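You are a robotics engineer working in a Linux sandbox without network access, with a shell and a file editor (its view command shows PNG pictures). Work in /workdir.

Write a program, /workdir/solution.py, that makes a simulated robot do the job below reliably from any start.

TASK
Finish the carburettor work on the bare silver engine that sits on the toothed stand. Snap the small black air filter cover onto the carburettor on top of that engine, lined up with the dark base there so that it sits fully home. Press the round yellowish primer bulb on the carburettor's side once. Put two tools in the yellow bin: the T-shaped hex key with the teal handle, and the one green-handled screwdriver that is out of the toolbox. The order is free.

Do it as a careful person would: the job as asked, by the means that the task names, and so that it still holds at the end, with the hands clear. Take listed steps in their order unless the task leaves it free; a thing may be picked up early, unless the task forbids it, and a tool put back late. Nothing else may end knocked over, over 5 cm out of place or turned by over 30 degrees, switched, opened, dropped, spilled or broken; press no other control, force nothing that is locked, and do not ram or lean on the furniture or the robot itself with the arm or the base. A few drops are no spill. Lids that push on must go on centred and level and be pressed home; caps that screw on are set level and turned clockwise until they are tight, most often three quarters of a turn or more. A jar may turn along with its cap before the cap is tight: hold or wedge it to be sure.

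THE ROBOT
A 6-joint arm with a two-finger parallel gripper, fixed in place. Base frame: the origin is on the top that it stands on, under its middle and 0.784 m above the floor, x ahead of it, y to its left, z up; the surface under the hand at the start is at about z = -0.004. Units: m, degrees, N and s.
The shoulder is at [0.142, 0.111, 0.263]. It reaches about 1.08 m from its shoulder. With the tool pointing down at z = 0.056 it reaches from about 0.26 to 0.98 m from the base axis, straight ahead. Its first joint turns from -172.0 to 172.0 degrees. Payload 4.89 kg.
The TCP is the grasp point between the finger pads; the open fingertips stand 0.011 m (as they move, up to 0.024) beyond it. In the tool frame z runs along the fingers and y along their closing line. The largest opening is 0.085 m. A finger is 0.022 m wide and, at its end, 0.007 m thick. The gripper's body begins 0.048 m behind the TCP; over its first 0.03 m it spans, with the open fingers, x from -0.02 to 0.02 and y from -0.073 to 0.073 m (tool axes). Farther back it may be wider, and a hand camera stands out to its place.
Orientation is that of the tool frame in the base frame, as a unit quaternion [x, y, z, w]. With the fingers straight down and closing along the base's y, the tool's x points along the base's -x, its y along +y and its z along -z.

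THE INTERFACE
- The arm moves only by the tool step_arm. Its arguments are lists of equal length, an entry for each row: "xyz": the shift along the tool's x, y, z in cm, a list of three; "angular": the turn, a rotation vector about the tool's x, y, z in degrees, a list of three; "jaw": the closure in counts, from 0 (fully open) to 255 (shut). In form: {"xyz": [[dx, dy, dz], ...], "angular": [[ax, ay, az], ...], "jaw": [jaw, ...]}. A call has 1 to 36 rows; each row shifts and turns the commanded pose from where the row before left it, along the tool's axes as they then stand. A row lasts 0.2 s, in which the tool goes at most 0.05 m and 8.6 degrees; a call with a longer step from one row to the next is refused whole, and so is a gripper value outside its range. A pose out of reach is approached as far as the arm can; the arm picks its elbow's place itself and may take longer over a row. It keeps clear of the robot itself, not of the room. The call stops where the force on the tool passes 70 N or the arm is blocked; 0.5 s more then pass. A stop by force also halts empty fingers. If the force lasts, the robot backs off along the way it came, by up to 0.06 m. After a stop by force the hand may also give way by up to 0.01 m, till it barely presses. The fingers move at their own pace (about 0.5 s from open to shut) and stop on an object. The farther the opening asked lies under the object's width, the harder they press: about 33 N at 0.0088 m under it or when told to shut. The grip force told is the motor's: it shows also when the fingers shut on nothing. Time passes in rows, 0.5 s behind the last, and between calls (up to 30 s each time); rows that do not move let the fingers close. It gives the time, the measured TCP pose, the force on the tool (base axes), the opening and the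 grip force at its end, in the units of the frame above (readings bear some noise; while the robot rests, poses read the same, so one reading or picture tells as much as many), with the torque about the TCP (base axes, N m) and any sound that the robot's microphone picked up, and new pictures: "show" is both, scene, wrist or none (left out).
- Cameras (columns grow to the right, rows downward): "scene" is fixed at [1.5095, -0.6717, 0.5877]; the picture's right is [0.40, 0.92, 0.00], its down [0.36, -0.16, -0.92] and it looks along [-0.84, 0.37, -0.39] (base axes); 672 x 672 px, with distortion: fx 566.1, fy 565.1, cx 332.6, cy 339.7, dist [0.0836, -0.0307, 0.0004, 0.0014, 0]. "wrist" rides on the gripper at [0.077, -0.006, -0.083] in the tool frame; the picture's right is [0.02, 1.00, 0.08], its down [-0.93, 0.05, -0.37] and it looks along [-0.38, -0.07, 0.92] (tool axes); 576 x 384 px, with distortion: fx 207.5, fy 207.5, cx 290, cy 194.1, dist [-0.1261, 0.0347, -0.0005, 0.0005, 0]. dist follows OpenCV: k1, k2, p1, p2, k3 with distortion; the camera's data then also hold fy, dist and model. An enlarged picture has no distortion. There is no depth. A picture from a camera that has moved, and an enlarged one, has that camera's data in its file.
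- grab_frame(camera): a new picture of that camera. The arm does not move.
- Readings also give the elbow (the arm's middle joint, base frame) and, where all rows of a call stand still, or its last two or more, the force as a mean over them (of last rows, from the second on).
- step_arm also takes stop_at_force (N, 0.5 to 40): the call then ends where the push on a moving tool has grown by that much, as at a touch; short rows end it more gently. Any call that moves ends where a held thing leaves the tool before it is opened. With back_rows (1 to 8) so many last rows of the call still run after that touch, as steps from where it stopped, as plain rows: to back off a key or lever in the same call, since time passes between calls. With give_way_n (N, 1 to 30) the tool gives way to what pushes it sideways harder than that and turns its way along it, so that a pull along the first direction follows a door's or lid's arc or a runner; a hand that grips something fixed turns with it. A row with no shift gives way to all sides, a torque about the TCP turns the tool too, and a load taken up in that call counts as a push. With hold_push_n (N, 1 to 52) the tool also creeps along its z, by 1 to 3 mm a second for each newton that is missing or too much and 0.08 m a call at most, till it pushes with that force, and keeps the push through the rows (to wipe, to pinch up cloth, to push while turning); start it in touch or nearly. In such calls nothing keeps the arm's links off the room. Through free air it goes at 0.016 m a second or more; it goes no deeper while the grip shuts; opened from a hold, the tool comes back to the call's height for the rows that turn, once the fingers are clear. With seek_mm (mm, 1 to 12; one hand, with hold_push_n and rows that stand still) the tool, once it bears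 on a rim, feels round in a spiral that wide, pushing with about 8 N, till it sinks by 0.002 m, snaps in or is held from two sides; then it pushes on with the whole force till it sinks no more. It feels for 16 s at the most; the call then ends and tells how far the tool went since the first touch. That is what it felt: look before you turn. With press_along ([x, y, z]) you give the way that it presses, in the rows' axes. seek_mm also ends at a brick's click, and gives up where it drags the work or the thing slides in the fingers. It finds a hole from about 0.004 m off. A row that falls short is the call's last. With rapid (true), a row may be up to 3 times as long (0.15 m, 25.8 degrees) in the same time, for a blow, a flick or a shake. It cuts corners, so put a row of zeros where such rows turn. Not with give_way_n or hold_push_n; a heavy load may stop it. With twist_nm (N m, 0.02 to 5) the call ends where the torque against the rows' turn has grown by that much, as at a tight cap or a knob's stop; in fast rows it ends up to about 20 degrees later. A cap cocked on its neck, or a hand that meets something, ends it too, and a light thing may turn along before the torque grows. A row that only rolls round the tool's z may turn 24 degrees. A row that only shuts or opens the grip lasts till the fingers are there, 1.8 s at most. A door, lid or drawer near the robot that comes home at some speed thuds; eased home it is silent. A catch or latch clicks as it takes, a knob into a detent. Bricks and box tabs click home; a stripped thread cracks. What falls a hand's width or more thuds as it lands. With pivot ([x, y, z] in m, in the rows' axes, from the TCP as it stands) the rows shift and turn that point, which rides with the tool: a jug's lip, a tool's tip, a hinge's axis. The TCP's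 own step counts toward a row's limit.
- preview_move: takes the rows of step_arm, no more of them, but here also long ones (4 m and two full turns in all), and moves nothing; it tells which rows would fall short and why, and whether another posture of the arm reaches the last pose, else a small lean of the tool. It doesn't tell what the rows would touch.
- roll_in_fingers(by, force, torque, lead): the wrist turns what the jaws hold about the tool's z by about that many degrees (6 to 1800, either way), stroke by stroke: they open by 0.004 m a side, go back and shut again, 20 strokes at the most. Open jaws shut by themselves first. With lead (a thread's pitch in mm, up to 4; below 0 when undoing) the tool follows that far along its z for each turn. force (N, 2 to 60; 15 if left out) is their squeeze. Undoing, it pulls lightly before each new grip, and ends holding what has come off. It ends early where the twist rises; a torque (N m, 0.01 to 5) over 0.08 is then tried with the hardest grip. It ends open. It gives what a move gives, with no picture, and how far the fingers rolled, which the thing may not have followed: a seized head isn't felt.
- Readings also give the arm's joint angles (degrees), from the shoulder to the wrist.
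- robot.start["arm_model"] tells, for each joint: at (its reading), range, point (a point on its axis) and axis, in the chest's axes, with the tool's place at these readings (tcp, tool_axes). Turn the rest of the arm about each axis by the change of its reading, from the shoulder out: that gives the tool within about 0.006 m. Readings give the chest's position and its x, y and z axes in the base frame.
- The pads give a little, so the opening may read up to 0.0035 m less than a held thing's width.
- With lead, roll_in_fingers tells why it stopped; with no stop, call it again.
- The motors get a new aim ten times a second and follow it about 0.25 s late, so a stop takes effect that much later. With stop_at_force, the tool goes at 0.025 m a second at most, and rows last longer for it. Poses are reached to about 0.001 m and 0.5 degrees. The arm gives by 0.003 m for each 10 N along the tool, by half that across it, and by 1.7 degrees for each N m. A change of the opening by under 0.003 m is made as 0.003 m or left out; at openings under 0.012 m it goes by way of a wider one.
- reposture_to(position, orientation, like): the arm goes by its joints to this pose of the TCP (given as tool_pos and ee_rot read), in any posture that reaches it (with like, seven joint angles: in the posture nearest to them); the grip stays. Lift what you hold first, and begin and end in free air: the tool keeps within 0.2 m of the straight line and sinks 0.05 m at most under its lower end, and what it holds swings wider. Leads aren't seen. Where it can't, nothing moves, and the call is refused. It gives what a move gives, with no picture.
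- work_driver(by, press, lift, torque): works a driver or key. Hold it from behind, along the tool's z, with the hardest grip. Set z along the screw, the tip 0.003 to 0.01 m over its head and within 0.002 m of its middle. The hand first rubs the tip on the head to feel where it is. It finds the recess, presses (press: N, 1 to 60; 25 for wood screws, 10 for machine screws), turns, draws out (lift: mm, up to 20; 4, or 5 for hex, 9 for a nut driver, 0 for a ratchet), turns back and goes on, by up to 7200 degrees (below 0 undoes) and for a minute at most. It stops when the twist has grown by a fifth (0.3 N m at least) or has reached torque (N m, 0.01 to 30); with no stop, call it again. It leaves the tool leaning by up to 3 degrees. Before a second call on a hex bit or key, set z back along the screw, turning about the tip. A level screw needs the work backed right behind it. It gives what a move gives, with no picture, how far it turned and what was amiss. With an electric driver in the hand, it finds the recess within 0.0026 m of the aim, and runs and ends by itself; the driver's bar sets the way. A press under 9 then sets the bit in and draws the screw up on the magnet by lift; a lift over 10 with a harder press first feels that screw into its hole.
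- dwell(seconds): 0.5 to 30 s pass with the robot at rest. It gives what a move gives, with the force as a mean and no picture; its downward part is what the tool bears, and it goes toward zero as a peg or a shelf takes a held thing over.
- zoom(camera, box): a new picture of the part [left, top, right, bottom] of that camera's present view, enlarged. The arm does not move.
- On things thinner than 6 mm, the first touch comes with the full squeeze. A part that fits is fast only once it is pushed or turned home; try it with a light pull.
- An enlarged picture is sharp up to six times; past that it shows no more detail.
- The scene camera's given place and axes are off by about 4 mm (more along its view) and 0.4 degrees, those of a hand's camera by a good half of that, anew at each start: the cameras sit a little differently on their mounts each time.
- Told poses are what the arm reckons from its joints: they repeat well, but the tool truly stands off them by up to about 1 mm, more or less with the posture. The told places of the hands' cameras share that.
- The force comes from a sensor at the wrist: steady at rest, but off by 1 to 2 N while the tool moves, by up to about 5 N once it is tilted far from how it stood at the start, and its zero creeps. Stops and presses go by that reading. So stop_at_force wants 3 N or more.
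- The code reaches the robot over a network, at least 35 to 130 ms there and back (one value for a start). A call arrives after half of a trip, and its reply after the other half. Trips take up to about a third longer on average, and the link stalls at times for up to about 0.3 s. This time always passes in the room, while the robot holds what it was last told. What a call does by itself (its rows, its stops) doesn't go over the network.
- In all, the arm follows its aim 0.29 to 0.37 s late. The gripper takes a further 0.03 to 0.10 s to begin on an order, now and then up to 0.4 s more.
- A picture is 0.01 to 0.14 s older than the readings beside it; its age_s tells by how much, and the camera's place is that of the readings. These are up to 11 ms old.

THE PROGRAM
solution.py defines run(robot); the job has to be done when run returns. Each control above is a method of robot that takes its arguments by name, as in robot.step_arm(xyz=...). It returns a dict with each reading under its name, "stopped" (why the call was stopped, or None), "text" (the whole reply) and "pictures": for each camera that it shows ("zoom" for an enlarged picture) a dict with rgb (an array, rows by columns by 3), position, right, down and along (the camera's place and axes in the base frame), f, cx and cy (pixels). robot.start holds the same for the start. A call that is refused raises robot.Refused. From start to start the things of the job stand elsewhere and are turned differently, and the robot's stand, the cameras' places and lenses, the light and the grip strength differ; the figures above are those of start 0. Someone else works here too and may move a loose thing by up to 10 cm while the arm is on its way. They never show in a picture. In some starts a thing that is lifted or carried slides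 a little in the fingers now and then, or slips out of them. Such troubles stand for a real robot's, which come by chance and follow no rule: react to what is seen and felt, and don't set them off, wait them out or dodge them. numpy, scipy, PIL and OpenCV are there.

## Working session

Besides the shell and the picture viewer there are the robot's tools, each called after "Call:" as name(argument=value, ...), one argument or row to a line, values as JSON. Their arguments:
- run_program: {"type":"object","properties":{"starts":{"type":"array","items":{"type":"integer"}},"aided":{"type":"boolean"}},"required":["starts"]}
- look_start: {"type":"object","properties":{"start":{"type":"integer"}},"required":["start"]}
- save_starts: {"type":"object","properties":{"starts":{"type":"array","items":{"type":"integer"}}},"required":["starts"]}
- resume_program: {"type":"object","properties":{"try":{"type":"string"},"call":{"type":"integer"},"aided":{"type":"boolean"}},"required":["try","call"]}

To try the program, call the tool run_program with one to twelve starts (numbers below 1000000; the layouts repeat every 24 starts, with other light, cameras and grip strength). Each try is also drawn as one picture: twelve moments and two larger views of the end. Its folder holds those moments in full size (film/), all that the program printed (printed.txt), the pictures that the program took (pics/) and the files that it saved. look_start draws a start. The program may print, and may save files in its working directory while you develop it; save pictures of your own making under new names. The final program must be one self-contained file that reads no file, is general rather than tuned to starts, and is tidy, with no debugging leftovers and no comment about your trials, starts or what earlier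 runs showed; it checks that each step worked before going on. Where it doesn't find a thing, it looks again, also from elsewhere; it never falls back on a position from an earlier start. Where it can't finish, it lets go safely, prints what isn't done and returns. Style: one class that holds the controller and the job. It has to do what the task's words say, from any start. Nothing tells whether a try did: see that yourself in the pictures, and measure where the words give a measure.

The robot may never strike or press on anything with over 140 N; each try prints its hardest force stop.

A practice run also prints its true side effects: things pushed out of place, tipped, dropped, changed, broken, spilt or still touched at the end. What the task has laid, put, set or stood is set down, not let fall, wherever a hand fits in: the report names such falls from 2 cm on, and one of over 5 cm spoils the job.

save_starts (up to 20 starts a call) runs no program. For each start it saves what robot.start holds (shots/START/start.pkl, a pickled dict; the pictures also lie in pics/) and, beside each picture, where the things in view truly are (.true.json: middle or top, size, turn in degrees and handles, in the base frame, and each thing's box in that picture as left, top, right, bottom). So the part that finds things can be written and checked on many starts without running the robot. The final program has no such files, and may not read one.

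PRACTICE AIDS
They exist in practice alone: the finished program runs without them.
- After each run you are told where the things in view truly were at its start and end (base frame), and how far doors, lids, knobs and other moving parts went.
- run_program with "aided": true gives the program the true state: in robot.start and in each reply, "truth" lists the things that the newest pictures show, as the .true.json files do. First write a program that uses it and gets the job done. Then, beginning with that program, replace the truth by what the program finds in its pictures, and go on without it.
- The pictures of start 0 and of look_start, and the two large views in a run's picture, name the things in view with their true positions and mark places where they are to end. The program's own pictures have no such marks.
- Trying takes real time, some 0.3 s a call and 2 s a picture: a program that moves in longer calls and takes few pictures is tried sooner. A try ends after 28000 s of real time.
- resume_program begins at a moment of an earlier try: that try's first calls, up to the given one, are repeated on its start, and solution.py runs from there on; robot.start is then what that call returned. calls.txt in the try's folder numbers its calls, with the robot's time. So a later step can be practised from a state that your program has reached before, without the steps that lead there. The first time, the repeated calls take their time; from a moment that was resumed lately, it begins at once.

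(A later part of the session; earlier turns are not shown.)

```bash
cd /workdir && ls src && wc -l src/*.py && cat mk.sh fin.sh ed.py && cat src/f_job.py
```

```text
a_head.py
b_vision.py
b_z_edges.py
c_motion.py
d_cam.py
e_handle.py
f_job.py
x_collect.py
y_log.py
z_main.py
   75 src/a_head.py
  108 src/b_vision.py
  284 src/b_z_edges.py
  298 src/c_motion.py
  327 src/d_cam.py
  254 src/e_handle.py
  324 src/f_job.py
   60 src/x_collect.py
   37 src/y_log.py
    4 src/z_main.py
 1771 total
#!/bin/bash
# usage: mk.sh [main-file]
cd /workdir; cat src/[a-w]_*.py src/y_log.py ${1:-src/z_main.py} > solution.py; python -c "import ast;ast.parse(open('solution.py').read())"
#!/bin/bash
cd /workdir; cat src/[a-w]_*.py src/z_main.py | grep -v '^ *log(' > solution.py; python -c "import ast;ast.parse(open('solution.py').read())"; wc -l solution.py
def sub(p,a,b):
    import glob
    p=glob.glob(f'/workdir/src/{p}*')[0] if not p.endswith('.py') else p
    s=open(p).read(); assert s.count(a)>=1,(p,a); open(p,'w').write(s.replace(a,b))
def between(p,a,b,new):
    import glob
    p=glob.glob(f'/workdir/src/{p}*')[0]
    s=open(p).read(); i=s.index(a); k=s.index(b,i+1) if b else len(s); open(p,'w').write(s[:i]+new+s[k:])
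    # ------------------------------------------------------------ the job

    def centre_on(self, spot):
        """Take a spot for the middle of the work, and scan what is still unseen round it."""
        self.bearing = heading(spot[:3] - self.shoulder)
        while self.survey(self.bearing, 0.6):
            pass

    def get_bearings(self):
        """Map the bench round the engine, and find the carburettor and the bench's height."""
        self.stations = list(STATIONS)
        while self.survey(self.bearing, 0.8):
            self.table += np.median([height for height in self.ground(self.pos, 0.4) if abs(height) < 0.03] or [0])
        self.centre_on(next(self.sightings(BASE), self.pos))
        self.calibrate()
        self.centre_on(self.poses[BASE.name])
        self.feel_bench()

    def best_hold(self, kind, pose, goal, limit=np.inf):
        """The cheapest hold for a thing at a pose and for its goal together; None if all cost over the limit."""
        best = None
        for hold in self.holds(kind, pose, 150):
            if hold.cost < limit - 0.1 and (end := goal(hold)) and hold.cost + end[2] < limit:
                best, limit = hold, hold.cost + end[2]
        log("plan", kind.name, limit, best and (best.cost, -best.pos @ best.rot, best.rot[2]))
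        self.map_obstacles()
        return best

    def pick_up(self, kind, goal):
        """Take a thing with a hold that suits its goal; what lies too awkwardly for that is drawn nearer first."""
        for _ in range(5):
            if self.held:
                break
            pose = self.find(kind)
            if kind is COVER and self.upturned:
                self.turn_cover_over()
            elif hold := self.best_hold(kind, pose, goal):
                self.take(hold)
                self.lift(HOVER)
                if kind is COVER and self.width < hold.gripped - MM:
                    self.let_go()  # it has slid, and its low sides leave little to hold
            else:
                self.draw_nearer(kind)
        end = self.held and goal(self.held)
        if not end:
            self.thin_map()
            raise RuntimeError(f"no way to bring the {kind.name} to its place")
        return end[:2]

    def fetch_bin(self, kind):
        """Draw the bin nearer if the hand cannot get down into it with a tool, however handy that lies."""
        if BIN.name not in self.known:
            self.find(BIN)
        handy = np.r_[self.shoulder + [0.5, 0, 0.15], np.pi / 2]
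        limit = 1.5 if self.bin_home is None and not self.in_bin() else 4
        if not self.held and not self.best_hold(kind, handy, self.berth, limit):
            for other in (KEY, DRIVER, COVER):
                if other.name not in self.known:
                    self.find(other)
            self.find(BIN)
            self.move_bin(*self.handy_places(BIN))
            self.find(BIN)

    def stow(self, kind):
        """Set a tool down in the bin."""
        self.fetch_bin(kind)
        pos, rot = self.pick_up(kind, self.berth)
        log("berth", (pos - self.poses[BIN.name][:3]) @ about_z(self.poses[BIN.name][3]), np.degrees(heading(rot[:, 0]) - self.poses[BIN.name][3]), rot[:, 2])
        self.travel(pos + (self.bin_size[2] + 0.02) * UP, rot)
        before = self.last_look(BIN)
        self.put_down(pos)
        self.lift(self.bin_size[2] + 0.02)
        moved = apart(self.find(BIN), before) > 0.015
        if (seen := self.locate(kind, self.poses[kind.name], 0.03)) is not None:
            self.note(kind, seen)
        elif moved:
            self.find(kind)
        if not self.over_bin(self.poses[kind.name]):
            raise RuntimeError(f"the {kind.name} does not lie in the bin")

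    def bin_astray(self):
        """Look whether the bin is away from where it stood."""
        pose = self.find(BIN)
        log("astray", pose - self.bin_home)
        return apart(pose, self.bin_home) > 0.03 or np.cos(pose[3] - self.bin_home[3]) < 0.95

    def put_bin_back(self):
        """If the bin was drawn nearer, slide it back."""
        if self.bin_home is not None and self.bin_astray():
            goals = self.bin_home + block((-0.012, 0, 0.012), (-0.012, 0, 0.012), [0], [0])
            self.move_bin(goals, 20 * apart(goals, self.bin_home), self.bin_home)
            if self.bin_astray():
                raise RuntimeError("the bin is not back in its place")
        self.bin_home = None

    def press_bulb(self):
        """Push the bulb in once with the side of the shut fingers."""
        base = self.poses[BASE.name]
        inward = -about_z(base[3])[:, 0]
        flip, lean = block((0, np.pi), np.radians(range(-40, 41, 4))).T
        rot = about_z(base[3]) @ hand_axes(flip, 0, lean)
        pos = placed(BULB_TIP, base) - 0.011 * inward - 0.016 * rot[..., 2]
        cost = abs(lean) + 0.02 * abs(self.joints(pos, rot)[:, 5] - self.joints(self.pos, self.rot)[5])
        cost += np.maximum(0.5 - self.joints(pos, rot)[:, 2], 0)
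        for best in self.rank(pos - 0.008 * inward, rot, cost, self.body(0), 0.05 * UP)[0]:
            pos, rot = pos[best], rot[best]
            self.set_jaw(0)
            self.travel(pos - 0.008 * inward + 0.05 * UP, rot)
            if self.slide(pos - 0.008 * inward, step=0.005, settle=3, stop_at_force=5):
                raise RuntimeError("the fingers met something beside the bulb")
            self.free_force, self.clicked = self.force, False
            self.slide(pos + (BULB_STROKE + 3.5 * MM) * inward, step=MM, settle=3)
            for _ in range(3):
                if not self.clicked:
                    self.slide(self.pos + MM * inward, settle=3)
            push = (self.free_force - self.force) @ inward
            log("bulb", self.clicked, push, (self.true_pos - pos) @ inward, lean[best])
            self.slide(pos - 0.008 * inward, step=0.004, settle=0)
            self.lift(0.05)
            if self.clicked or push > 3:
                return
        self.thin_map()
        self.find(BASE)
        raise RuntimeError("the fingers did not get to the bulb")

    def seating(self, hold):
        """The tool pose that sets the held cover on its base, as position, axes and cost; or None."""
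        pos, rot = self.hand_for(hold, self.poses[BASE.name] + SEAT)
        cost = np.maximum(0.5 - self.joints(pos, rot)[2:3], 0)
        for total in self.rank(pos[None] + 0.015 * UP, rot[None], cost, self.hand_balls(hold.opening), 0.025 * UP)[1]:
            return pos, rot, total
        return None

    def push_home(self, most, lowest):
        """Push the cover down past its catch, with at most so much force and no farther than a height of the tool."""
        while (self.force - self.free_force)[2] < min(most, 18 if self.snapped else most) and self.true_pos[2] > lowest:
            if self.slide(self.pos - 2.5 * MM * UP, settle=2):
                break
            log("push", (self.true_pos[2] - lowest) * 1000 - 5, self.force - self.free_force, self.snapped)

    def turn_cover_over(self):
        """Bring the upturned cover to open bench and roll it over its wide end there, a quarter turn at a time."""
        spots, rough = self.open_spots()
        first, last = (hand_axes(np.pi / 2, pitch) for pitch in np.radians([55, -35]))
        for lean in (first, hand_axes(np.pi / 2), last):
            rot = about_z(spots[:, 3]) @ lean
            q = self.joints(spots[:, :3] + 0.01 * UP - 0.018 * rot[..., 2], rot)
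            rough -= 20 * self.clearance(q, self.hand_balls(0.075))
        place = spots[np.argmin(rough + apart(spots, self.poses[COVER.name]))]
        holds = self.holds(COVER, self.poses[COVER.name], 1, place)
        if not holds:
            self.draw_nearer(COVER)
            return
        self.take(holds[0])
        self.sources[COVER.name] = place
        self.lift(HOVER)
        self.let_go()
        pose = self.find(COVER)

        def tips_at(height, lean):
            """The tool's pose with the middle of the fingertips at a height."""
            return placed([0, 0.008, height] - tip_reach(0.06) * lean[:, 2], pose), about_z(pose[3]) @ lean

        self.travel(*tips_at(HOVER, first))
        for before, after in ((0.016, 0.032), (0.032, 0.009)):
            if self.slide(*tips_at(before, first), step=0.005, settle=2, stop_at_force=8):
                raise RuntimeError("the fingers met something over the cover")
            self.set_jaw(0)
            self.slide(*tips_at(0.05, first), settle=0)
            self.slide(*tips_at(0.05, last), settle=2)
            self.slide(*tips_at(after, last), step=0.003, settle=2, stop_at_force=4)
            log("quarter", self.width, self.true_pos - tips_at(after, last)[0], self.force)
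            self.set_jaw(0.075)
        self.lift(HOVER)

    def cover_on_base(self):
        """Whether the cover has been left on top of the engine, snapped on or not."""
        return not self.held and COVER.name in self.known and self.poses[COVER.name][2] > self.table + 0.1

    def rescue_cover(self):
        """If the cover lies askew on top of the engine, lay it back on the bench. Tells whether it lay there."""
        base = self.poses[BASE.name]
        view = self.close_up(base, 0.11)
        pose, lean, merit = fit_askew(view, COVER, search_edges([view], COVER.plan, base[:3], 0.07, 0.0014)[:3])
        log("askew", pose, np.degrees(Rotation.from_matrix(lean).as_rotvec()), merit)
        if merit < 0.9:
            return False
        self.note(COVER, pose)
        for hold in self.holds(COVER, pose, 1, self.sources[COVER.name], lean):
            hold.opening = 0.085
            self.take(hold, look=False)
            hold.rot = hold.rot @ lean
            self.lift(HOVER)
            self.let_go()
            return True
        self.thin_map()
        raise RuntimeError("no way to grip the cover where it lies on the engine")

    def view_seat(self):
        """Take a close look at the base, or at the cover if that lies on it."""
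        base, covered = self.poses[BASE.name], self.cover_on_base()
        fallen = COVER.name in self.sources and COVER.name not in self.known
        if not self.look_at(base, 0.2 if covered or fallen else 0.15):
            raise RuntimeError("no clear way to look at the base")
        if not covered and (seen := self.locate(BASE, base, 0.02)) is not None:
            self.note(BASE, seen)
            if fallen:
                self.rescue_cover()
        elif self.held or COVER.name not in self.sources:
            self.find(BASE)
        elif (seen := self.locate(COVER, base + SEAT, 0.03)) is not None and apart(seen, base) < 0.012:
            self.note(COVER, seen)
        elif not self.rescue_cover():
            self.find(COVER if covered else BASE)

    def press_cover(self):
        """Press on the top of the cover with the shut fingertips."""
        pose = self.poses[COVER.name]
        for hold in self.touches(COVER, pose, 1, COVER.top):
            pos, rot = self.hand_for(hold, pose)
            self.map_obstacles()
            self.set_jaw(0)
            self.travel(pos + 0.03 * UP, rot)
            self.slide(pos + 0.005 * UP, step=0.005, settle=2, stop_at_force=6)
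            self.push_home(48, pos[2] - 0.012)
            self.lift(HOVER)

    def lift_cover(self):
        """If the cover lies on its base, take it just clear of that."""
        if self.cover_on_base():
            hold = self.best_hold(COVER, self.poses[COVER.name], self.seating)
            if not hold:
                self.thin_map()
                raise RuntimeError("no way to grip the cover on its base")
            self.take(hold)
            self.lift(0.008)

    def set_cover(self):
        """Set the cover on its base with as firm a push as the grip bears, and let go of it."""
        self.lift_cover()
        pos, rot = self.pick_up(COVER, self.seating)
        if apart(self.pos, pos) > 0.025 or self.rot[:, 0] @ rot[:, 0] < 0.95:
            self.travel(pos + 0.03 * UP, rot)
        self.trim(pos + 0.008 * UP, rot)
        self.push_home(min(27, 0.7 * self.reply["gripper_force"]), pos[2] - 0.005)
        if not self.snapped and (self.force - self.free_force)[2] < 2:
            raise RuntimeError("the base is not under the cover")
        self.release(self.poses[BASE.name][2])
        self.lift(HOVER)

    def fit_cover(self):
        """Snap the cover on. Off centre it only rests on the base's rim, without a sound, and is gripped anew."""
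        pressed = False
        for _ in range(5):
            if self.snapped:
                return
            self.view_seat()
            off = self.poses[COVER.name] - self.poses[BASE.name] - SEAT if self.cover_on_base() else np.ones(4)
            log("cover off", off[:3] @ about_z(self.poses[BASE.name][3] + np.pi) * 1000, np.degrees(np.sin(off[3])))
            pressed = not pressed and np.hypot(*off[:2]) < 0.003 and np.cos(off[3]) > np.cos(0.06)
            if pressed:
                self.press_cover()
            else:
                self.set_cover()
        if not self.snapped:
            self.view_seat()
            self.lift_cover()
            self.let_go()
            raise RuntimeError("the cover has not snapped on")

    def let_go(self):
        """Set a held thing back where it lay on the bench; if the way there is barred, on what is under it."""
        if hold := self.held:
            source = self.sources[hold.kind.name]
            pos, rot = self.hand_for(hold, source)
            if back := self.route(pos + HOVER * UP, rot) is not None:
                self.travel(pos + HOVER * UP, rot)
            self.put_down(self.pos * FLAT + pos * UP, slack=np.inf)
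            if back:
                self.note(hold.kind, source)
            self.lift(HOVER)

    def back_off(self):
        """Bring the hand clear of what is near it."""
        self.lift(0.03)
        if self.pos[2] < self.table + 0.4:
            self.slide(self.retreat(self.pos, self.rot))

    def attempt(self, step):
        """Do a step, with new tries after a mishap. Tells whether it got done."""
        self.cut_off, self.speck = [], SPECK
        for count in range(6):
            try:
                if count:
                    self.back_off()
                if count == 3:
                    self.let_go()
                step()
                return True
            except (RuntimeError, ValueError, cv2.error, self.robot.Refused) as mishap:
                log(__import__("traceback").format_exc() if not isinstance(mishap, RuntimeError) else "")
                print(f"Trying again: {mishap}.")
            except LookupError as missing:
                log(__import__("traceback").format_exc())
                print(f"Giving up for now: {missing}.")
                break
        if step != self.let_go:
            self.attempt(self.let_go)
        return False

    def run(self):
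        """Do all steps, and those that failed again after the others."""
        steps = {"pressing the primer bulb": self.press_bulb,
                 "putting the hex key into the bin": lambda: self.stow(KEY),
                 "putting the screwdriver into the bin": lambda: self.stow(DRIVER),
                 "putting the bin back": self.put_bin_back,
                 "snapping the air filter cover on": self.fit_cover}
        ready = any(self.attempt(self.get_bearings) for _ in range(2))
        for _ in range(4 if ready else 0):
            steps["putting the bin back"] = self.put_bin_back  # any round may draw it nearer
            steps = {name: step for name, step in steps.items() if not self.attempt(step)}
        self.attempt(self.back_off)
        for name in steps:
            print(f"Not done: {name}.")
```

```bash
cd /workdir && cat src/b_z_edges.py && cat x4.py src/x4.py dev.py 2>/dev/null
```

```text
# ---------------------------------------------------------------- edge models

def loop(discs, z):
    """The closed outline round some discs (x, y, radius) at a height."""
    discs = np.array(discs, float)
    ways = about_z(np.linspace(0, 2 * np.pi, 97))[:, :2, 0]
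    outer = discs[np.argmax(ways @ discs[:, :2].T + discs[:, 2], axis=1)]
    return np.c_[outer[:, :2] + outer[:, 2:] * ways, np.full(len(ways), z)]


def frame(left, right, near, far, radius, z):
    """A rectangle with rounded corners."""
    return loop([(x, y, radius) for x in (left + radius, right - radius) for y in (near + radius, far - radius)], z)


def edges(lines, step=2.0):
    """Polylines in millimetres as short pieces (start, end) in metres."""
    runs = [along_line(line, step) * MM for line in lines]
    return np.concatenate([np.stack([run[:-1], run[1:]], 1) for run in runs])


def placed(model, pose):
    """Model points set at x, y, z and yaw."""
    cos, sin = np.cos(pose[3]), np.sin(pose[3])
    return model @ np.array([[cos, sin, 0], [-sin, cos, 0], [0, 0, 1]]) + pose[:3]


def edge_field(rgb, grain):
    """Edges as vectors at twice their angle, evened out over strong and weak contrast."""
    tone = cv2.GaussianBlur(np.log(rgb + np.float32(20)), (0, 0), grain)
    slope = (cv2.Sobel(tone, -1, 0, 1) - 1j * cv2.Sobel(tone, -1, 1, 0)) * grain / 8
    doubled = (slope * slope).mean(-1)
    power = abs(doubled)
    doubled /= np.sqrt((power + 1e-9) * (cv2.GaussianBlur(power, (0, 0), 4 * grain) + 0.012 ** 2))
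    return np.dstack([doubled.real, doubled.imag]).astype(np.float32)


def edge_support(view, field, pieces):
    """For each piece, how well the picture shows an edge along it."""
    ends = project(view, pieces)
    angle = 2 * heading(ends[:, 1] - ends[:, 0])
    seen = sample(field, ends.mean(1)[None])[0]
    return seen[:, 0] * np.cos(angle) + seen[:, 1] * np.sin(angle)


def climb(merit, start, steps):
    """The nearby values with the greatest merit, and that merit."""
    simplex = np.vstack([np.zeros(len(start)), np.eye(len(start))])
    best = minimize(lambda v: -merit(start + v * steps), simplex[0], method="Nelder-Mead",
                    options=dict(initial_simplex=simplex, xatol=0.03, fatol=1e-3, adaptive=True))
    return start + best.x * steps, -best.fun


def visible_edges(shape, view, place):
    """A shape's marks and the outline of its convex solids, as the view shows them."""
    seen = [project(view, place(solid * MM)).astype(np.float32) for solid in shape.solids]
    hulls = [cv2.convexHull(corners, returnPoints=False).ravel() for corners in seen]
    pieces = [shape.marks]
    for solid, hull in zip(shape.solids, hulls):
        outline = edges([solid[np.r_[hull, hull[0]]]], shape.step)
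        middles = project(view, place(outline.mean(1))).tolist()
        depth = [[cv2.pointPolygonTest(corners[other], at, True) for at in middles]
                 for corners, other in zip(seen, hulls)]
        pieces.append(outline[np.max(depth, axis=0) < 0.6])
    pieces = np.concatenate(pieces)
    return pieces[sample(view.open, project(view, place(pieces.mean(1)))[None], cv2.INTER_NEAREST)[0] > 0]


def fit_edges(views, shape, place, values, steps, blurs):
    """Fit place(points, values) of a shape to the edges in the views, from coarse to fine (blurs in mm)."""
    def support(v):
        return np.hstack([edge_support(view, field, place(pieces, v)) for view, field, pieces in terms]).mean()

    merit = 0.0
    for blur in np.multiply(blurs, MM):
        terms = []
        for view in views:
            pieces = visible_edges(shape, view, lambda points: place(points, values))
            if len(pieces) > 20:
                grain = blur * view.f / np.linalg.norm(place(pieces, values).mean((0, 1)) - view.pos)
                terms.append((view, edge_field(view.rgb, max(0.7, grain)), pieces))
        if not terms:
            return values, 0.0
        values, merit = climb(support, values, np.multiply(steps, blur))
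    return values, merit


def fit_lying(view, shape, guess, blurs):
    """The pose of a shape on the level of a guess, and its merit."""
    values, merit = fit_edges([view], shape, lambda points, v: placed(points, np.insert(v, 2, guess[2])),
                              guess[[0, 1, 3]], [1, 1, 20], blurs)
    return np.insert(values, 2, guess[2]), merit


def fit_askew(view, shape, guesses):
    """The pose of a shape that may lean any way, its lean as a turn in its own frame, and its merit."""
    def place(points, v):
        return placed(points @ turn(np.r_[v[4:], 0]).T, v)

    leans = ((0, 0), (0.3, 0), (-0.3, 0), (0, 0.3), (0, -0.3))
    fits = [fit_edges([view], shape, place, np.r_[guess, lean], [1, 1, 2, 20, 60, 60], [2, 1.2, 0.6])
            for guess in guesses for lean in leans]
    values, merit = max(fits, key=lambda fit: fit[1], default=(np.zeros(6), 0))
    return values[:4], turn(np.r_[values[4:], 0]), merit


def search_edges(views, pieces, around, reach, cell):
    """Poses of a flat edge model on the level of a point and within reach of it, the best first."""
    size = int(np.linalg.norm(pieces[..., :2], axis=-1).max() / cell) + 2
    half = int(reach / cell) + size
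    grid = around + cell * np.dstack([*np.mgrid[-half:half + 1, -half:half + 1][::-1], np.zeros([2 * half + 1] * 2)])
    field, weight = 0, 0.01
    for view in views:
        pixels = project(view, grid + pieces[..., 2].mean() * UP)
        soft = cv2.GaussianBlur(view.rgb, (0, 0), 0.4 * cell * view.f / np.linalg.norm(around - view.pos))
        free = cv2.erode(sample(view.open, pixels, cv2.INTER_NEAREST), np.ones((7, 7)))[..., None]
        field, weight = field + edge_field(sample(soft, pixels), 0.9) * free, weight + free
    field = cv2.GaussianBlur(field / weight ** 0.75, (0, 0), 0.7).astype(np.float32)
    merit = yaws = np.full([2 * (half - size) + 1] * 2, -1.0)
    for yaw in np.radians(np.arange(0, 360, 3 if size > 30 else 6)):
        ends = placed(pieces, np.array([0, 0, 0, yaw]))
        column, row = np.round(ends.mean(1)[:, :2] / cell + size).astype(int).T
        angle = 2 * heading(ends[:, 1] - ends[:, 0])
        stencil = np.zeros((2 * size + 1, 2 * size + 1, 2), np.float32)
        np.add.at(stencil, (row, column), np.c_[np.cos(angle), np.sin(angle)] / len(pieces))
        match = cv2.matchTemplate(field, stencil, cv2.TM_CCORR)
        merit, yaws = np.maximum(merit, match), np.where(match > merit, yaw, yaws)
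    peaks = np.argwhere((merit == ndimage.maximum_filter(merit, size)) & (merit > 0.1))
    peaks = sorted(map(tuple, peaks), key=lambda peak: -merit[peak])
    return [np.r_[grid[row + size, column + size], yaws[row, column]] for row, column in peaks[:8]]


def patches(view, kind, table):
    """Patches of a thing's colour and about its size, as (misfit, pose on the bench)."""
    mask = (coloured(view.rgb, kind.colour) * view.open).astype(np.uint8)
    _, labels, stats, _ = cv2.connectedComponentsWithStats(cv2.morphologyEx(mask, cv2.MORPH_CLOSE, np.ones((3, 3))))
    for label in np.flatnonzero(stats[1:, cv2.CC_STAT_AREA] >= 20) + 1:
        points = on_level(view, np.argwhere(labels == label)[:, ::-1], table + kind.patch[2])[:, :2]
        spread, axes = np.linalg.eigh(np.cov(points.T))
        misfit = np.hypot(*(np.log(np.sqrt(12 * abs(spread[::-1]) + 1e-9) / kind.patch[:2]) * [1.5, 1]))
        if misfit < 0.9:
            yield misfit, np.r_[points.mean(0), table, heading(axes[:, 0])]


# ---------------------------------------------------------------- the things
# Each is drawn in its own frame, in millimetres.
#   marks, solids: the edges and convex bodies that a camera sees of it; plan: its edges as seen from straight above
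#   colour, patch: the shades of its coloured part, and that part's length, width and height (m); handle: points on it
#   balls, walls: the room that it takes
#   grips: x, y, the tool's heading in degrees, the width between the fingers and a cost
#   cant: by how many degrees the hand may lean along the closing line; top: where a fingertip can bear on it

def profile(half, z):
    """Both sides of an outline that is mirrored about the x axis."""
    return edges([[(x, side * y, z) for x, y in half] for side in (1, -1)])


def block(*values):
    """All combinations of the values, one in each row."""
    return np.stack(np.meshgrid(*values, indexing="ij"), -1).reshape(-1, len(values)).astype(float)


SCREWS_AND_HOLES = SimpleNamespace(solids=[], marks=edges([
    loop([(4.6, 4.9, 4.5)], 0.4), loop([(21.6, 28.9, 4.5)], 0.4), loop([(13, 17, 5.6)], -1.5),
    frame(-6.3, 4.6, -33.6, -27.6, 0.5, -1), frame(11.8, 21.5, -29.6, -24.6, 0.5, -1)]))
BASE = SimpleNamespace(
    name="carburettor", height=288 * MM, solids=[],
    marks=np.concatenate([SCREWS_AND_HOLES.marks, edges([
        loop([(-18, -27, 11), (18, -27, 11), (18, 27, 11), (9.3, 18.6, 19), (-11.2, -0.2, 17.6)], 1),
        loop([(13, 17, 7.9)], -2)])]))
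ENGINE = MM * np.vstack([  # points on carburettor, wire, spark plug, engine and stand, in the frame of the base
    block(np.linspace(-30, 30, 7), np.linspace(-39, 39, 9), (2, -20)), block((-25, 42), range(-40, 41, 10), (-22, -42)),
    along_line([(-18, 73, -48), (-70, 62, -51), (-107, 42, -65), (-123, 20, -88), (-117, -14, -117),
                (-144, -23, -125)], 8),
    along_line([(21, 70, -99), (21, 115, -99)], 8),
    *[along_line(frame(-62, 66, -86, 74, 4, z), 15) for z in range(-55, -150, -25)],
    *[along_line(loop([(20, 4, 88)], z), 15) for z in range(-150, -280, -25)]])
BULB_TIP = np.array([49.8, 16.8, -22]) * MM
BULB_STROKE = 6 * MM
SEAT = np.array([0, 0, 2 * MM, np.pi])  # the cover's pose on its base

COVER_PLAN = np.array([(side * x, y, 3) for x, y in [(28.5, 37.6), (26, 4), (17, -38.2)] for side in (1, -1)])
COVER = SimpleNamespace(
    name="air filter cover", step=2,
    marks=edges([loop([(0, -17.9, 3.6)], 31.3),
                 2.3 * about_z(np.radians(range(0, 361, 60)))[..., 0] + (0, -17.9, 31.3)], 0.7),
    solids=[np.vstack([loop(COVER_PLAN, 0), loop(COVER_PLAN, 11.2), loop(COVER_PLAN - [0, 0, 2], 13.2)])[::3],
            np.vstack([frame(-18, 18, -41.2, 38.8, 3, 13.4), frame(-18, 18, -23, 38.8, 3, 24.3),
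                       frame(-16, 16, -23, 36.8, 1, 26.3)])[::3]],
    plan=edges([loop(COVER_PLAN, 10), loop([(0, -18.5, 7)], 25), *[[(x, -15, 22), (x, 36, 22)] for x in (-17, 17)]]),
    balls=np.array([(side * x, y, 12, 12) for x, y in [(21, 31), (19, 16), (17, 1), (13, -15), (10, -31)]
                    for side in (1, -1)]),
    grips=[(0, 8, 90, 60, 0), (0, 1, 90, 59, 0.3), (0, -5, 90, 58, 0.8)], cant=0, top=(0, 4, 26))

UPTURNED_COVER = SimpleNamespace(solids=[], marks=edges([loop(COVER_PLAN - [0, 0, 1], 26.3), loop([(0, -17.9, 7)], 3)]))

GREEN_OR_TEAL = [(95, 208, 0.2)]  # in the light of the yellow bin the two handles look alike
KEY = SimpleNamespace(
    name="hex key", colour=[(152, 208, 0.2)], patch=(0.072, 0.028, 0.009), solids=[],
    marks=profile([(-76, 0), (-76, 32), (-71, 40), (-60, 39), (-57, 33), (-53, 11), (-49, 5.5), (-42, 4.5), (-42, 2.2),
                   (75, 2.2), (75, 0)], 8),
    handle=block((-70, -62), range(-30, 31, 5), [9]),
    balls=np.vstack([block((-68, -63), range(-32, 33, 16), [9], [9]), block(range(-48, 73, 12), [0], [8], [5])]),
    grips=[(-28, 0, 0, 4, 0), (-66, 22, 90, 20, 0.6), (-66, -22, 90, 20, 0.6), (20, 0, 0, 4, 0.7), (58, 0, 0, 4, 1.1)],
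    cant=16, top=(-66, 0, 17))

DRIVER = SimpleNamespace(
    name="screwdriver", colour=[(105, 162, 0.27)], patch=(0.058, 0.016, 0.009), solids=[],
    marks=profile([(-67, 0), (-66, 5), (-59, 9), (-22, 9), (-16, 6.5), (-11, 8.5), (-5, 8.5), (-1, 5), (-1, 2.4),
                   (66, 2.4), (66, 0)], 8),
    handle=block(range(-58, -5, 4), (-4, 4), [8]),
    balls=np.vstack([block(range(-58, -7, 10), [0], [9], [9]), block(range(4, 65, 12), [0], [8], [4])]),
    grips=[(-35, 0, 0, 17, 0), (20, 0, 0, 4, 0.7), (45, 0, 0, 4, 1.1)], cant=16, top=(-35, 0, 18))

BIN = SimpleNamespace(
    name="yellow bin", colour=[(35, 66, 0.42), (29, 66, 0.6)], patch=(0.25, 0.17, 0.085),
    size=np.array([150, 240, 125]) * MM, floor=3 * MM, marks=np.zeros((0, 2, 3)), step=6, cant=32,
    solids=[wall * (1 - 0.04 * FLAT * (1 - wall[:, 2:] / 125)) for wall in (
        block((-75, 75), (-120, 120), (0, 70)), block((-75, 75), (110, 120), (0, 125)),
        block((-75, -66), (-120, 120), (0, 125)), block((66, 75), (-120, 120), (0, 125)))],
    walls=np.vstack([block((-72, 72), np.linspace(-117, 117, 36), np.linspace(8, 124, 18)),
                     block(np.linspace(-72, 72, 22), [117], np.linspace(8, 124, 18)),
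                     block(np.linspace(-72, 72, 22), [-115], np.linspace(8, 70, 10)),
                     block((-65, 65), [-117], np.linspace(70, 124, 9)), block(np.linspace(-66, 66, 20), [107], [108])]))


def fit_base(view, guess):
    """The pose of the cover's base, and its merit. The rim comes in last, since it has several edges side by side."""
    ray = np.r_[unit(view.pos - guess[:3]), 0]
    rough = [fit_edges([view], SCREWS_AND_HOLES, placed, guess + nearer * MM * ray, [1, 1, 3, 25], [1.2, 0.5])[0]
             for nearer in range(-20, 21, 10)]
    return max((fit_edges([view], BASE, placed, pose, [1, 1, 3, 25], [0.35]) for pose in rough), key=lambda fit: fit[1])


def yellow_depth(view, guess):
    """For each pixel, how far (m) it lies inside the outline of a yellow patch; glare within one counts as yellow."""
    mask = np.uint8(coloured(view.rgb, BIN.colour))
    outlines = cv2.findContours(mask, cv2.RETR_EXTERNAL, cv2.CHAIN_APPROX_SIMPLE)[0]
    outlines = [line for line in outlines if cv2.contourArea(line) > 300]
    hull = cv2.drawContours(0 * mask, [cv2.convexHull(line) for line in outlines], -1, 1, cv2.FILLED)
    mask = cv2.drawContours(0 * mask, outlines, -1, 1, cv2.FILLED)
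    glare = coloured(view.rgb, [(40, 75, 0.12)]) & (view.rgb[..., 1] > 200) | (view.rgb[..., 1] > 245) & (hull > 0)
    mask = np.uint8(ndimage.binary_fill_holes(mask | glare & cv2.dilate(hull, np.ones((7, 7)))))
    inside, outside = (cv2.distanceTransform(part, cv2.DIST_L2, 5) for part in (mask, 1 - mask))
    pixel = float(np.linalg.norm(guess[:3] + 0.1 * UP - view.pos) / view.f)
    return cv2.GaussianBlur(inside - outside + 0.5 - mask, (0, 0), 0.8) * pixel


def yellow_share(view, points):
    """The share of some points that a view shows as yellow or glaring."""
    seen = sample(view.rgb, project(view, points)[None])
    return np.mean(coloured(seen, BIN.colour) | (seen[..., 1] > 200))


def fit_bin(views, scanned, guess, size, give):
    """The bin's pose and size (free to differ by a share), and how well its outline, rim and plain inside fit."""
    depths = [yellow_depth(view, guess) for view in views]

    def place(points, v):
        return placed(points * np.exp(v[3:]) * size / BIN.size, np.r_[v[:2], guess[2], v[2]])

    def misses(v, outlines):
        off = [ndimage.map_coordinates(depth, project(view, place(outline, v)).T[::-1], order=1, mode="nearest")
               for view, depth, outline in zip(views, depths, outlines)]
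        return np.hstack([*off, np.tile(v[3:] / give * 0.6 * MM, 8)])

    fits = []
    limit = np.repeat([np.inf, 2.2 * give], 3)
    for flip in np.radians([0, 90, 180, 270]):
        v = np.r_[guess[:2], guess[3] + flip, 0, 0, 0]
        for tolerance in (10, 4, 2, 1):
            outlines = [visible_edges(BIN, view, lambda points: place(points, v)).mean(1) for view in views]
            fit = least_squares(misses, v, args=(outlines,), loss="cauchy", f_scale=tolerance * MM,
                                x_scale=[1, 1, 10, 10, 10, 10], bounds=(-limit, limit), max_nfev=20)
            v = fit.x
        rim = cKDTree(scanned).query(place(BIN.walls[BIN.walls[:, 2] > 100] * MM, v))[0] < 0.025
        off = np.r_[fit.fun[:sum(map(len, outlines))], 1]
        fits.append((np.exp(-(off / 0.005) ** 2).mean() + 0.5 * rim.mean(), v))
    merit, v = max(fits, key=lambda fit: fit[0])
    inside = place(block(range(-65, 66, 10), range(-105, 106, 10), (12, 62)) * MM, v)
    merit -= max(0.75 - yellow_share(views[0], inside), 0)  # wood round a heap of tools has a yellow outline too
    return np.r_[v[:2], guess[2], v[2]], np.exp(v[3:]) * size, merit


@recorded
def run(robot):
    import pickle
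    j = CarburettorJob.__new__(CarburettorJob); j.robot = robot
    j.__dict__.update(pickle.load(open("/workdir/state.pkl", "rb")))
    j.attempt(j.fit_cover); j.back_off(); j.picture()
import pickle,glob,os,numpy as np,cv2,time
from m import mont
np.set_printoptions(suppress=True,precision=4,linewidth=200)
exec(''.join(open(f).read() for f in sorted(glob.glob('/workdir/src/[a-wy]_*.py'))))
def job(D):
    j=CarburettorJob(SimpleNamespace(start=D['start'])); return j
def data(s,run='*'):
    return pickle.load(open(sorted(glob.glob(f'/workdir/runs/{run}_start{s}/data.pkl'))[-1],'rb'))
def hmap(P,res=0.005,stat=np.maximum):
    H=np.full((int(1.5/res),int(1.8/res)),-1.0); i=((P[:,0]+0.2)/res).astype(int); k=((P[:,1]+1.2)/res).astype(int)
    ok=(i>=0)&(k>=0)&(i<H.shape[0])&(k<H.shape[1]); np.maximum.at(H,(i[ok],k[ok]),P[ok,2])
    im=cv2.applyColorMap(np.clip((H+0.03)/0.35*255,0,255).astype(np.uint8),cv2.COLORMAP_TURBO); im[H<-0.1]=0
    return im
class End(BaseException): pass
class Replay:
    Refused=KeyError
    def __init__(s,start,run='*',stop=10**9):
        f=sorted(glob.glob(f'/workdir/runs/{run}_start{start}/rec.pkl'))[-1]
        d=pickle.load(open(f,'rb')); s.start,s.calls,s.i,s.stop=d['start'],d['calls'],0,stop; Rec.n=0
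    def __getattr__(s,name):
        def call(**kw):
            if s.i>=min(len(s.calls),s.stop): raise End()
            n,k,r=s.calls[s.i]; s.i+=1; Rec.n=s.i
            if n!=name or (n=='step_arm' and (len(k['xyz'])!=len(kw['xyz']) or abs(np.array(k['xyz'])-kw['xyz']).max()>0.05)): print('DIVERGED at',s.i,n,name); raise End()
            return r
        return call
def old(start,run='*'):
    """namespace of the program as it ran"""
    f=sorted(glob.glob(f'/workdir/runs/{run}_start{start}/rec.pkl'))[-1].replace('rec.pkl','solution.py')
    ns={'mont':1}; exec(open(f).read(),ns); ns['Rec']=Rec; return ns
def state_at(R,j,n):
    """set the job's readings as they were at call n; returns that reply"""
    for c in R.calls[:n]:
        if 'tool_pos' in c[2]: last=c[2]
    j.read(last); j.pos,j.rot=j.true_pos,j.true_rot
    return R.calls[n-1][2]
def tr(r,name):
    for t in r.get('truth') or []:
        if t['name']==name: return t
def recal(R,j,ns,table):
    corners = block((-0.03, 0.03), (-0.03, 0.03), [0]); shots=[]; j.mount=np.zeros(6)
    for n in ns:
        r=state_at(R,j,n); c=tr(r,'carburettor'); v=j.hand_view(r['pictures']['zoom'])
        pose=fit_base(v,search_edges([v],BASE.marks,np.r_[c['centre'][:2],c['centre'][2]+0.018],0.02,0.001)[0])[0]
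        shots.append((v,project(v,placed(corners,pose))))
    def misses(v):
        off = [(project(remounted(view, v[4:]), placed(corners, v[:4])) - pixels) * np.linalg.norm(view.pos - pose[:3]) / view.f for view, pixels in shots]
        return np.r_[np.ravel(off) / 0.0003, v[4:] / [0.002, 0.002, 0.003, 0.004, 0.004, 0.004]]
    o = least_squares(misses, np.r_[pose, j.mount], loss="soft_l1", f_scale=2, x_scale=MM); print(o.status,o.nfev,o.cost); o = least_squares(misses, np.r_[pose, j.mount], x_scale=MM); best=o.x; print(o.status,o.nfev,o.cost,o.fun.round(1))
    j.mount=best[4:]; d=best[2]-BASE.height-table; j.mount[:3]+=d*j.eye_axes[2]; j.table=table
    print('mount',j.mount*1000,abs(misses(best)[:-6]).max(),d)
def upto(s,n,run='*'):
    """the job as it stood after call n, carried over to the present code"""
    ns=old(s,run); ns['log']=lambda *a:None; ns['print']=lambda *a:None
    R=Replay(s,run,stop=n); o=ns['CarburettorJob'](R)
    try: o.run()
    except End: pass
    j=CarburettorJob(R); j.__dict__.update(o.__dict__)
    if j.held: j.held.kind={k.name:k for k in (KEY,DRIVER,COVER,BIN)}[j.held.kind.name]
    return j
def keep(s,n,run='*'):
    """upto, cached"""
    f=f'/tmp/j{s}_{n}_{run}.pkl'
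    if not os.path.exists(f):
        j=upto(s,n,run); pickle.dump({k:v for k,v in j.__dict__.items() if k!='robot'},open(f,'wb'))
    j=CarburettorJob(Replay(s,run)); j.__dict__.update(pickle.load(open(f,'rb')))
    if j.held: j.held.kind={k.name:k for k in (KEY,DRIVER,COVER,BIN)}[j.held.kind.name]
    return j
def upto2(s,n,run='*'):
    """like upto, for any main"""
    ns=old(s,run); ns['log']=lambda *a:None; ns['print']=lambda *a:None
    R=Replay(s,run,stop=n); made=[]; C=ns['CarburettorJob']; init=C.__init__
    def grab(self,robot): made.append(self); init(self,robot)
    C.__init__=grab
    main=ns['run'].__closure__[0].cell_contents
    try: main(R)
    except End: pass
    j=CarburettorJob(R); j.__dict__.update(made[0].__dict__)
    if j.held: j.held.kind={k.name:k for k in (KEY,DRIVER,COVER,BIN)}[j.held.kind.name]
    return j
upto=upto2
```

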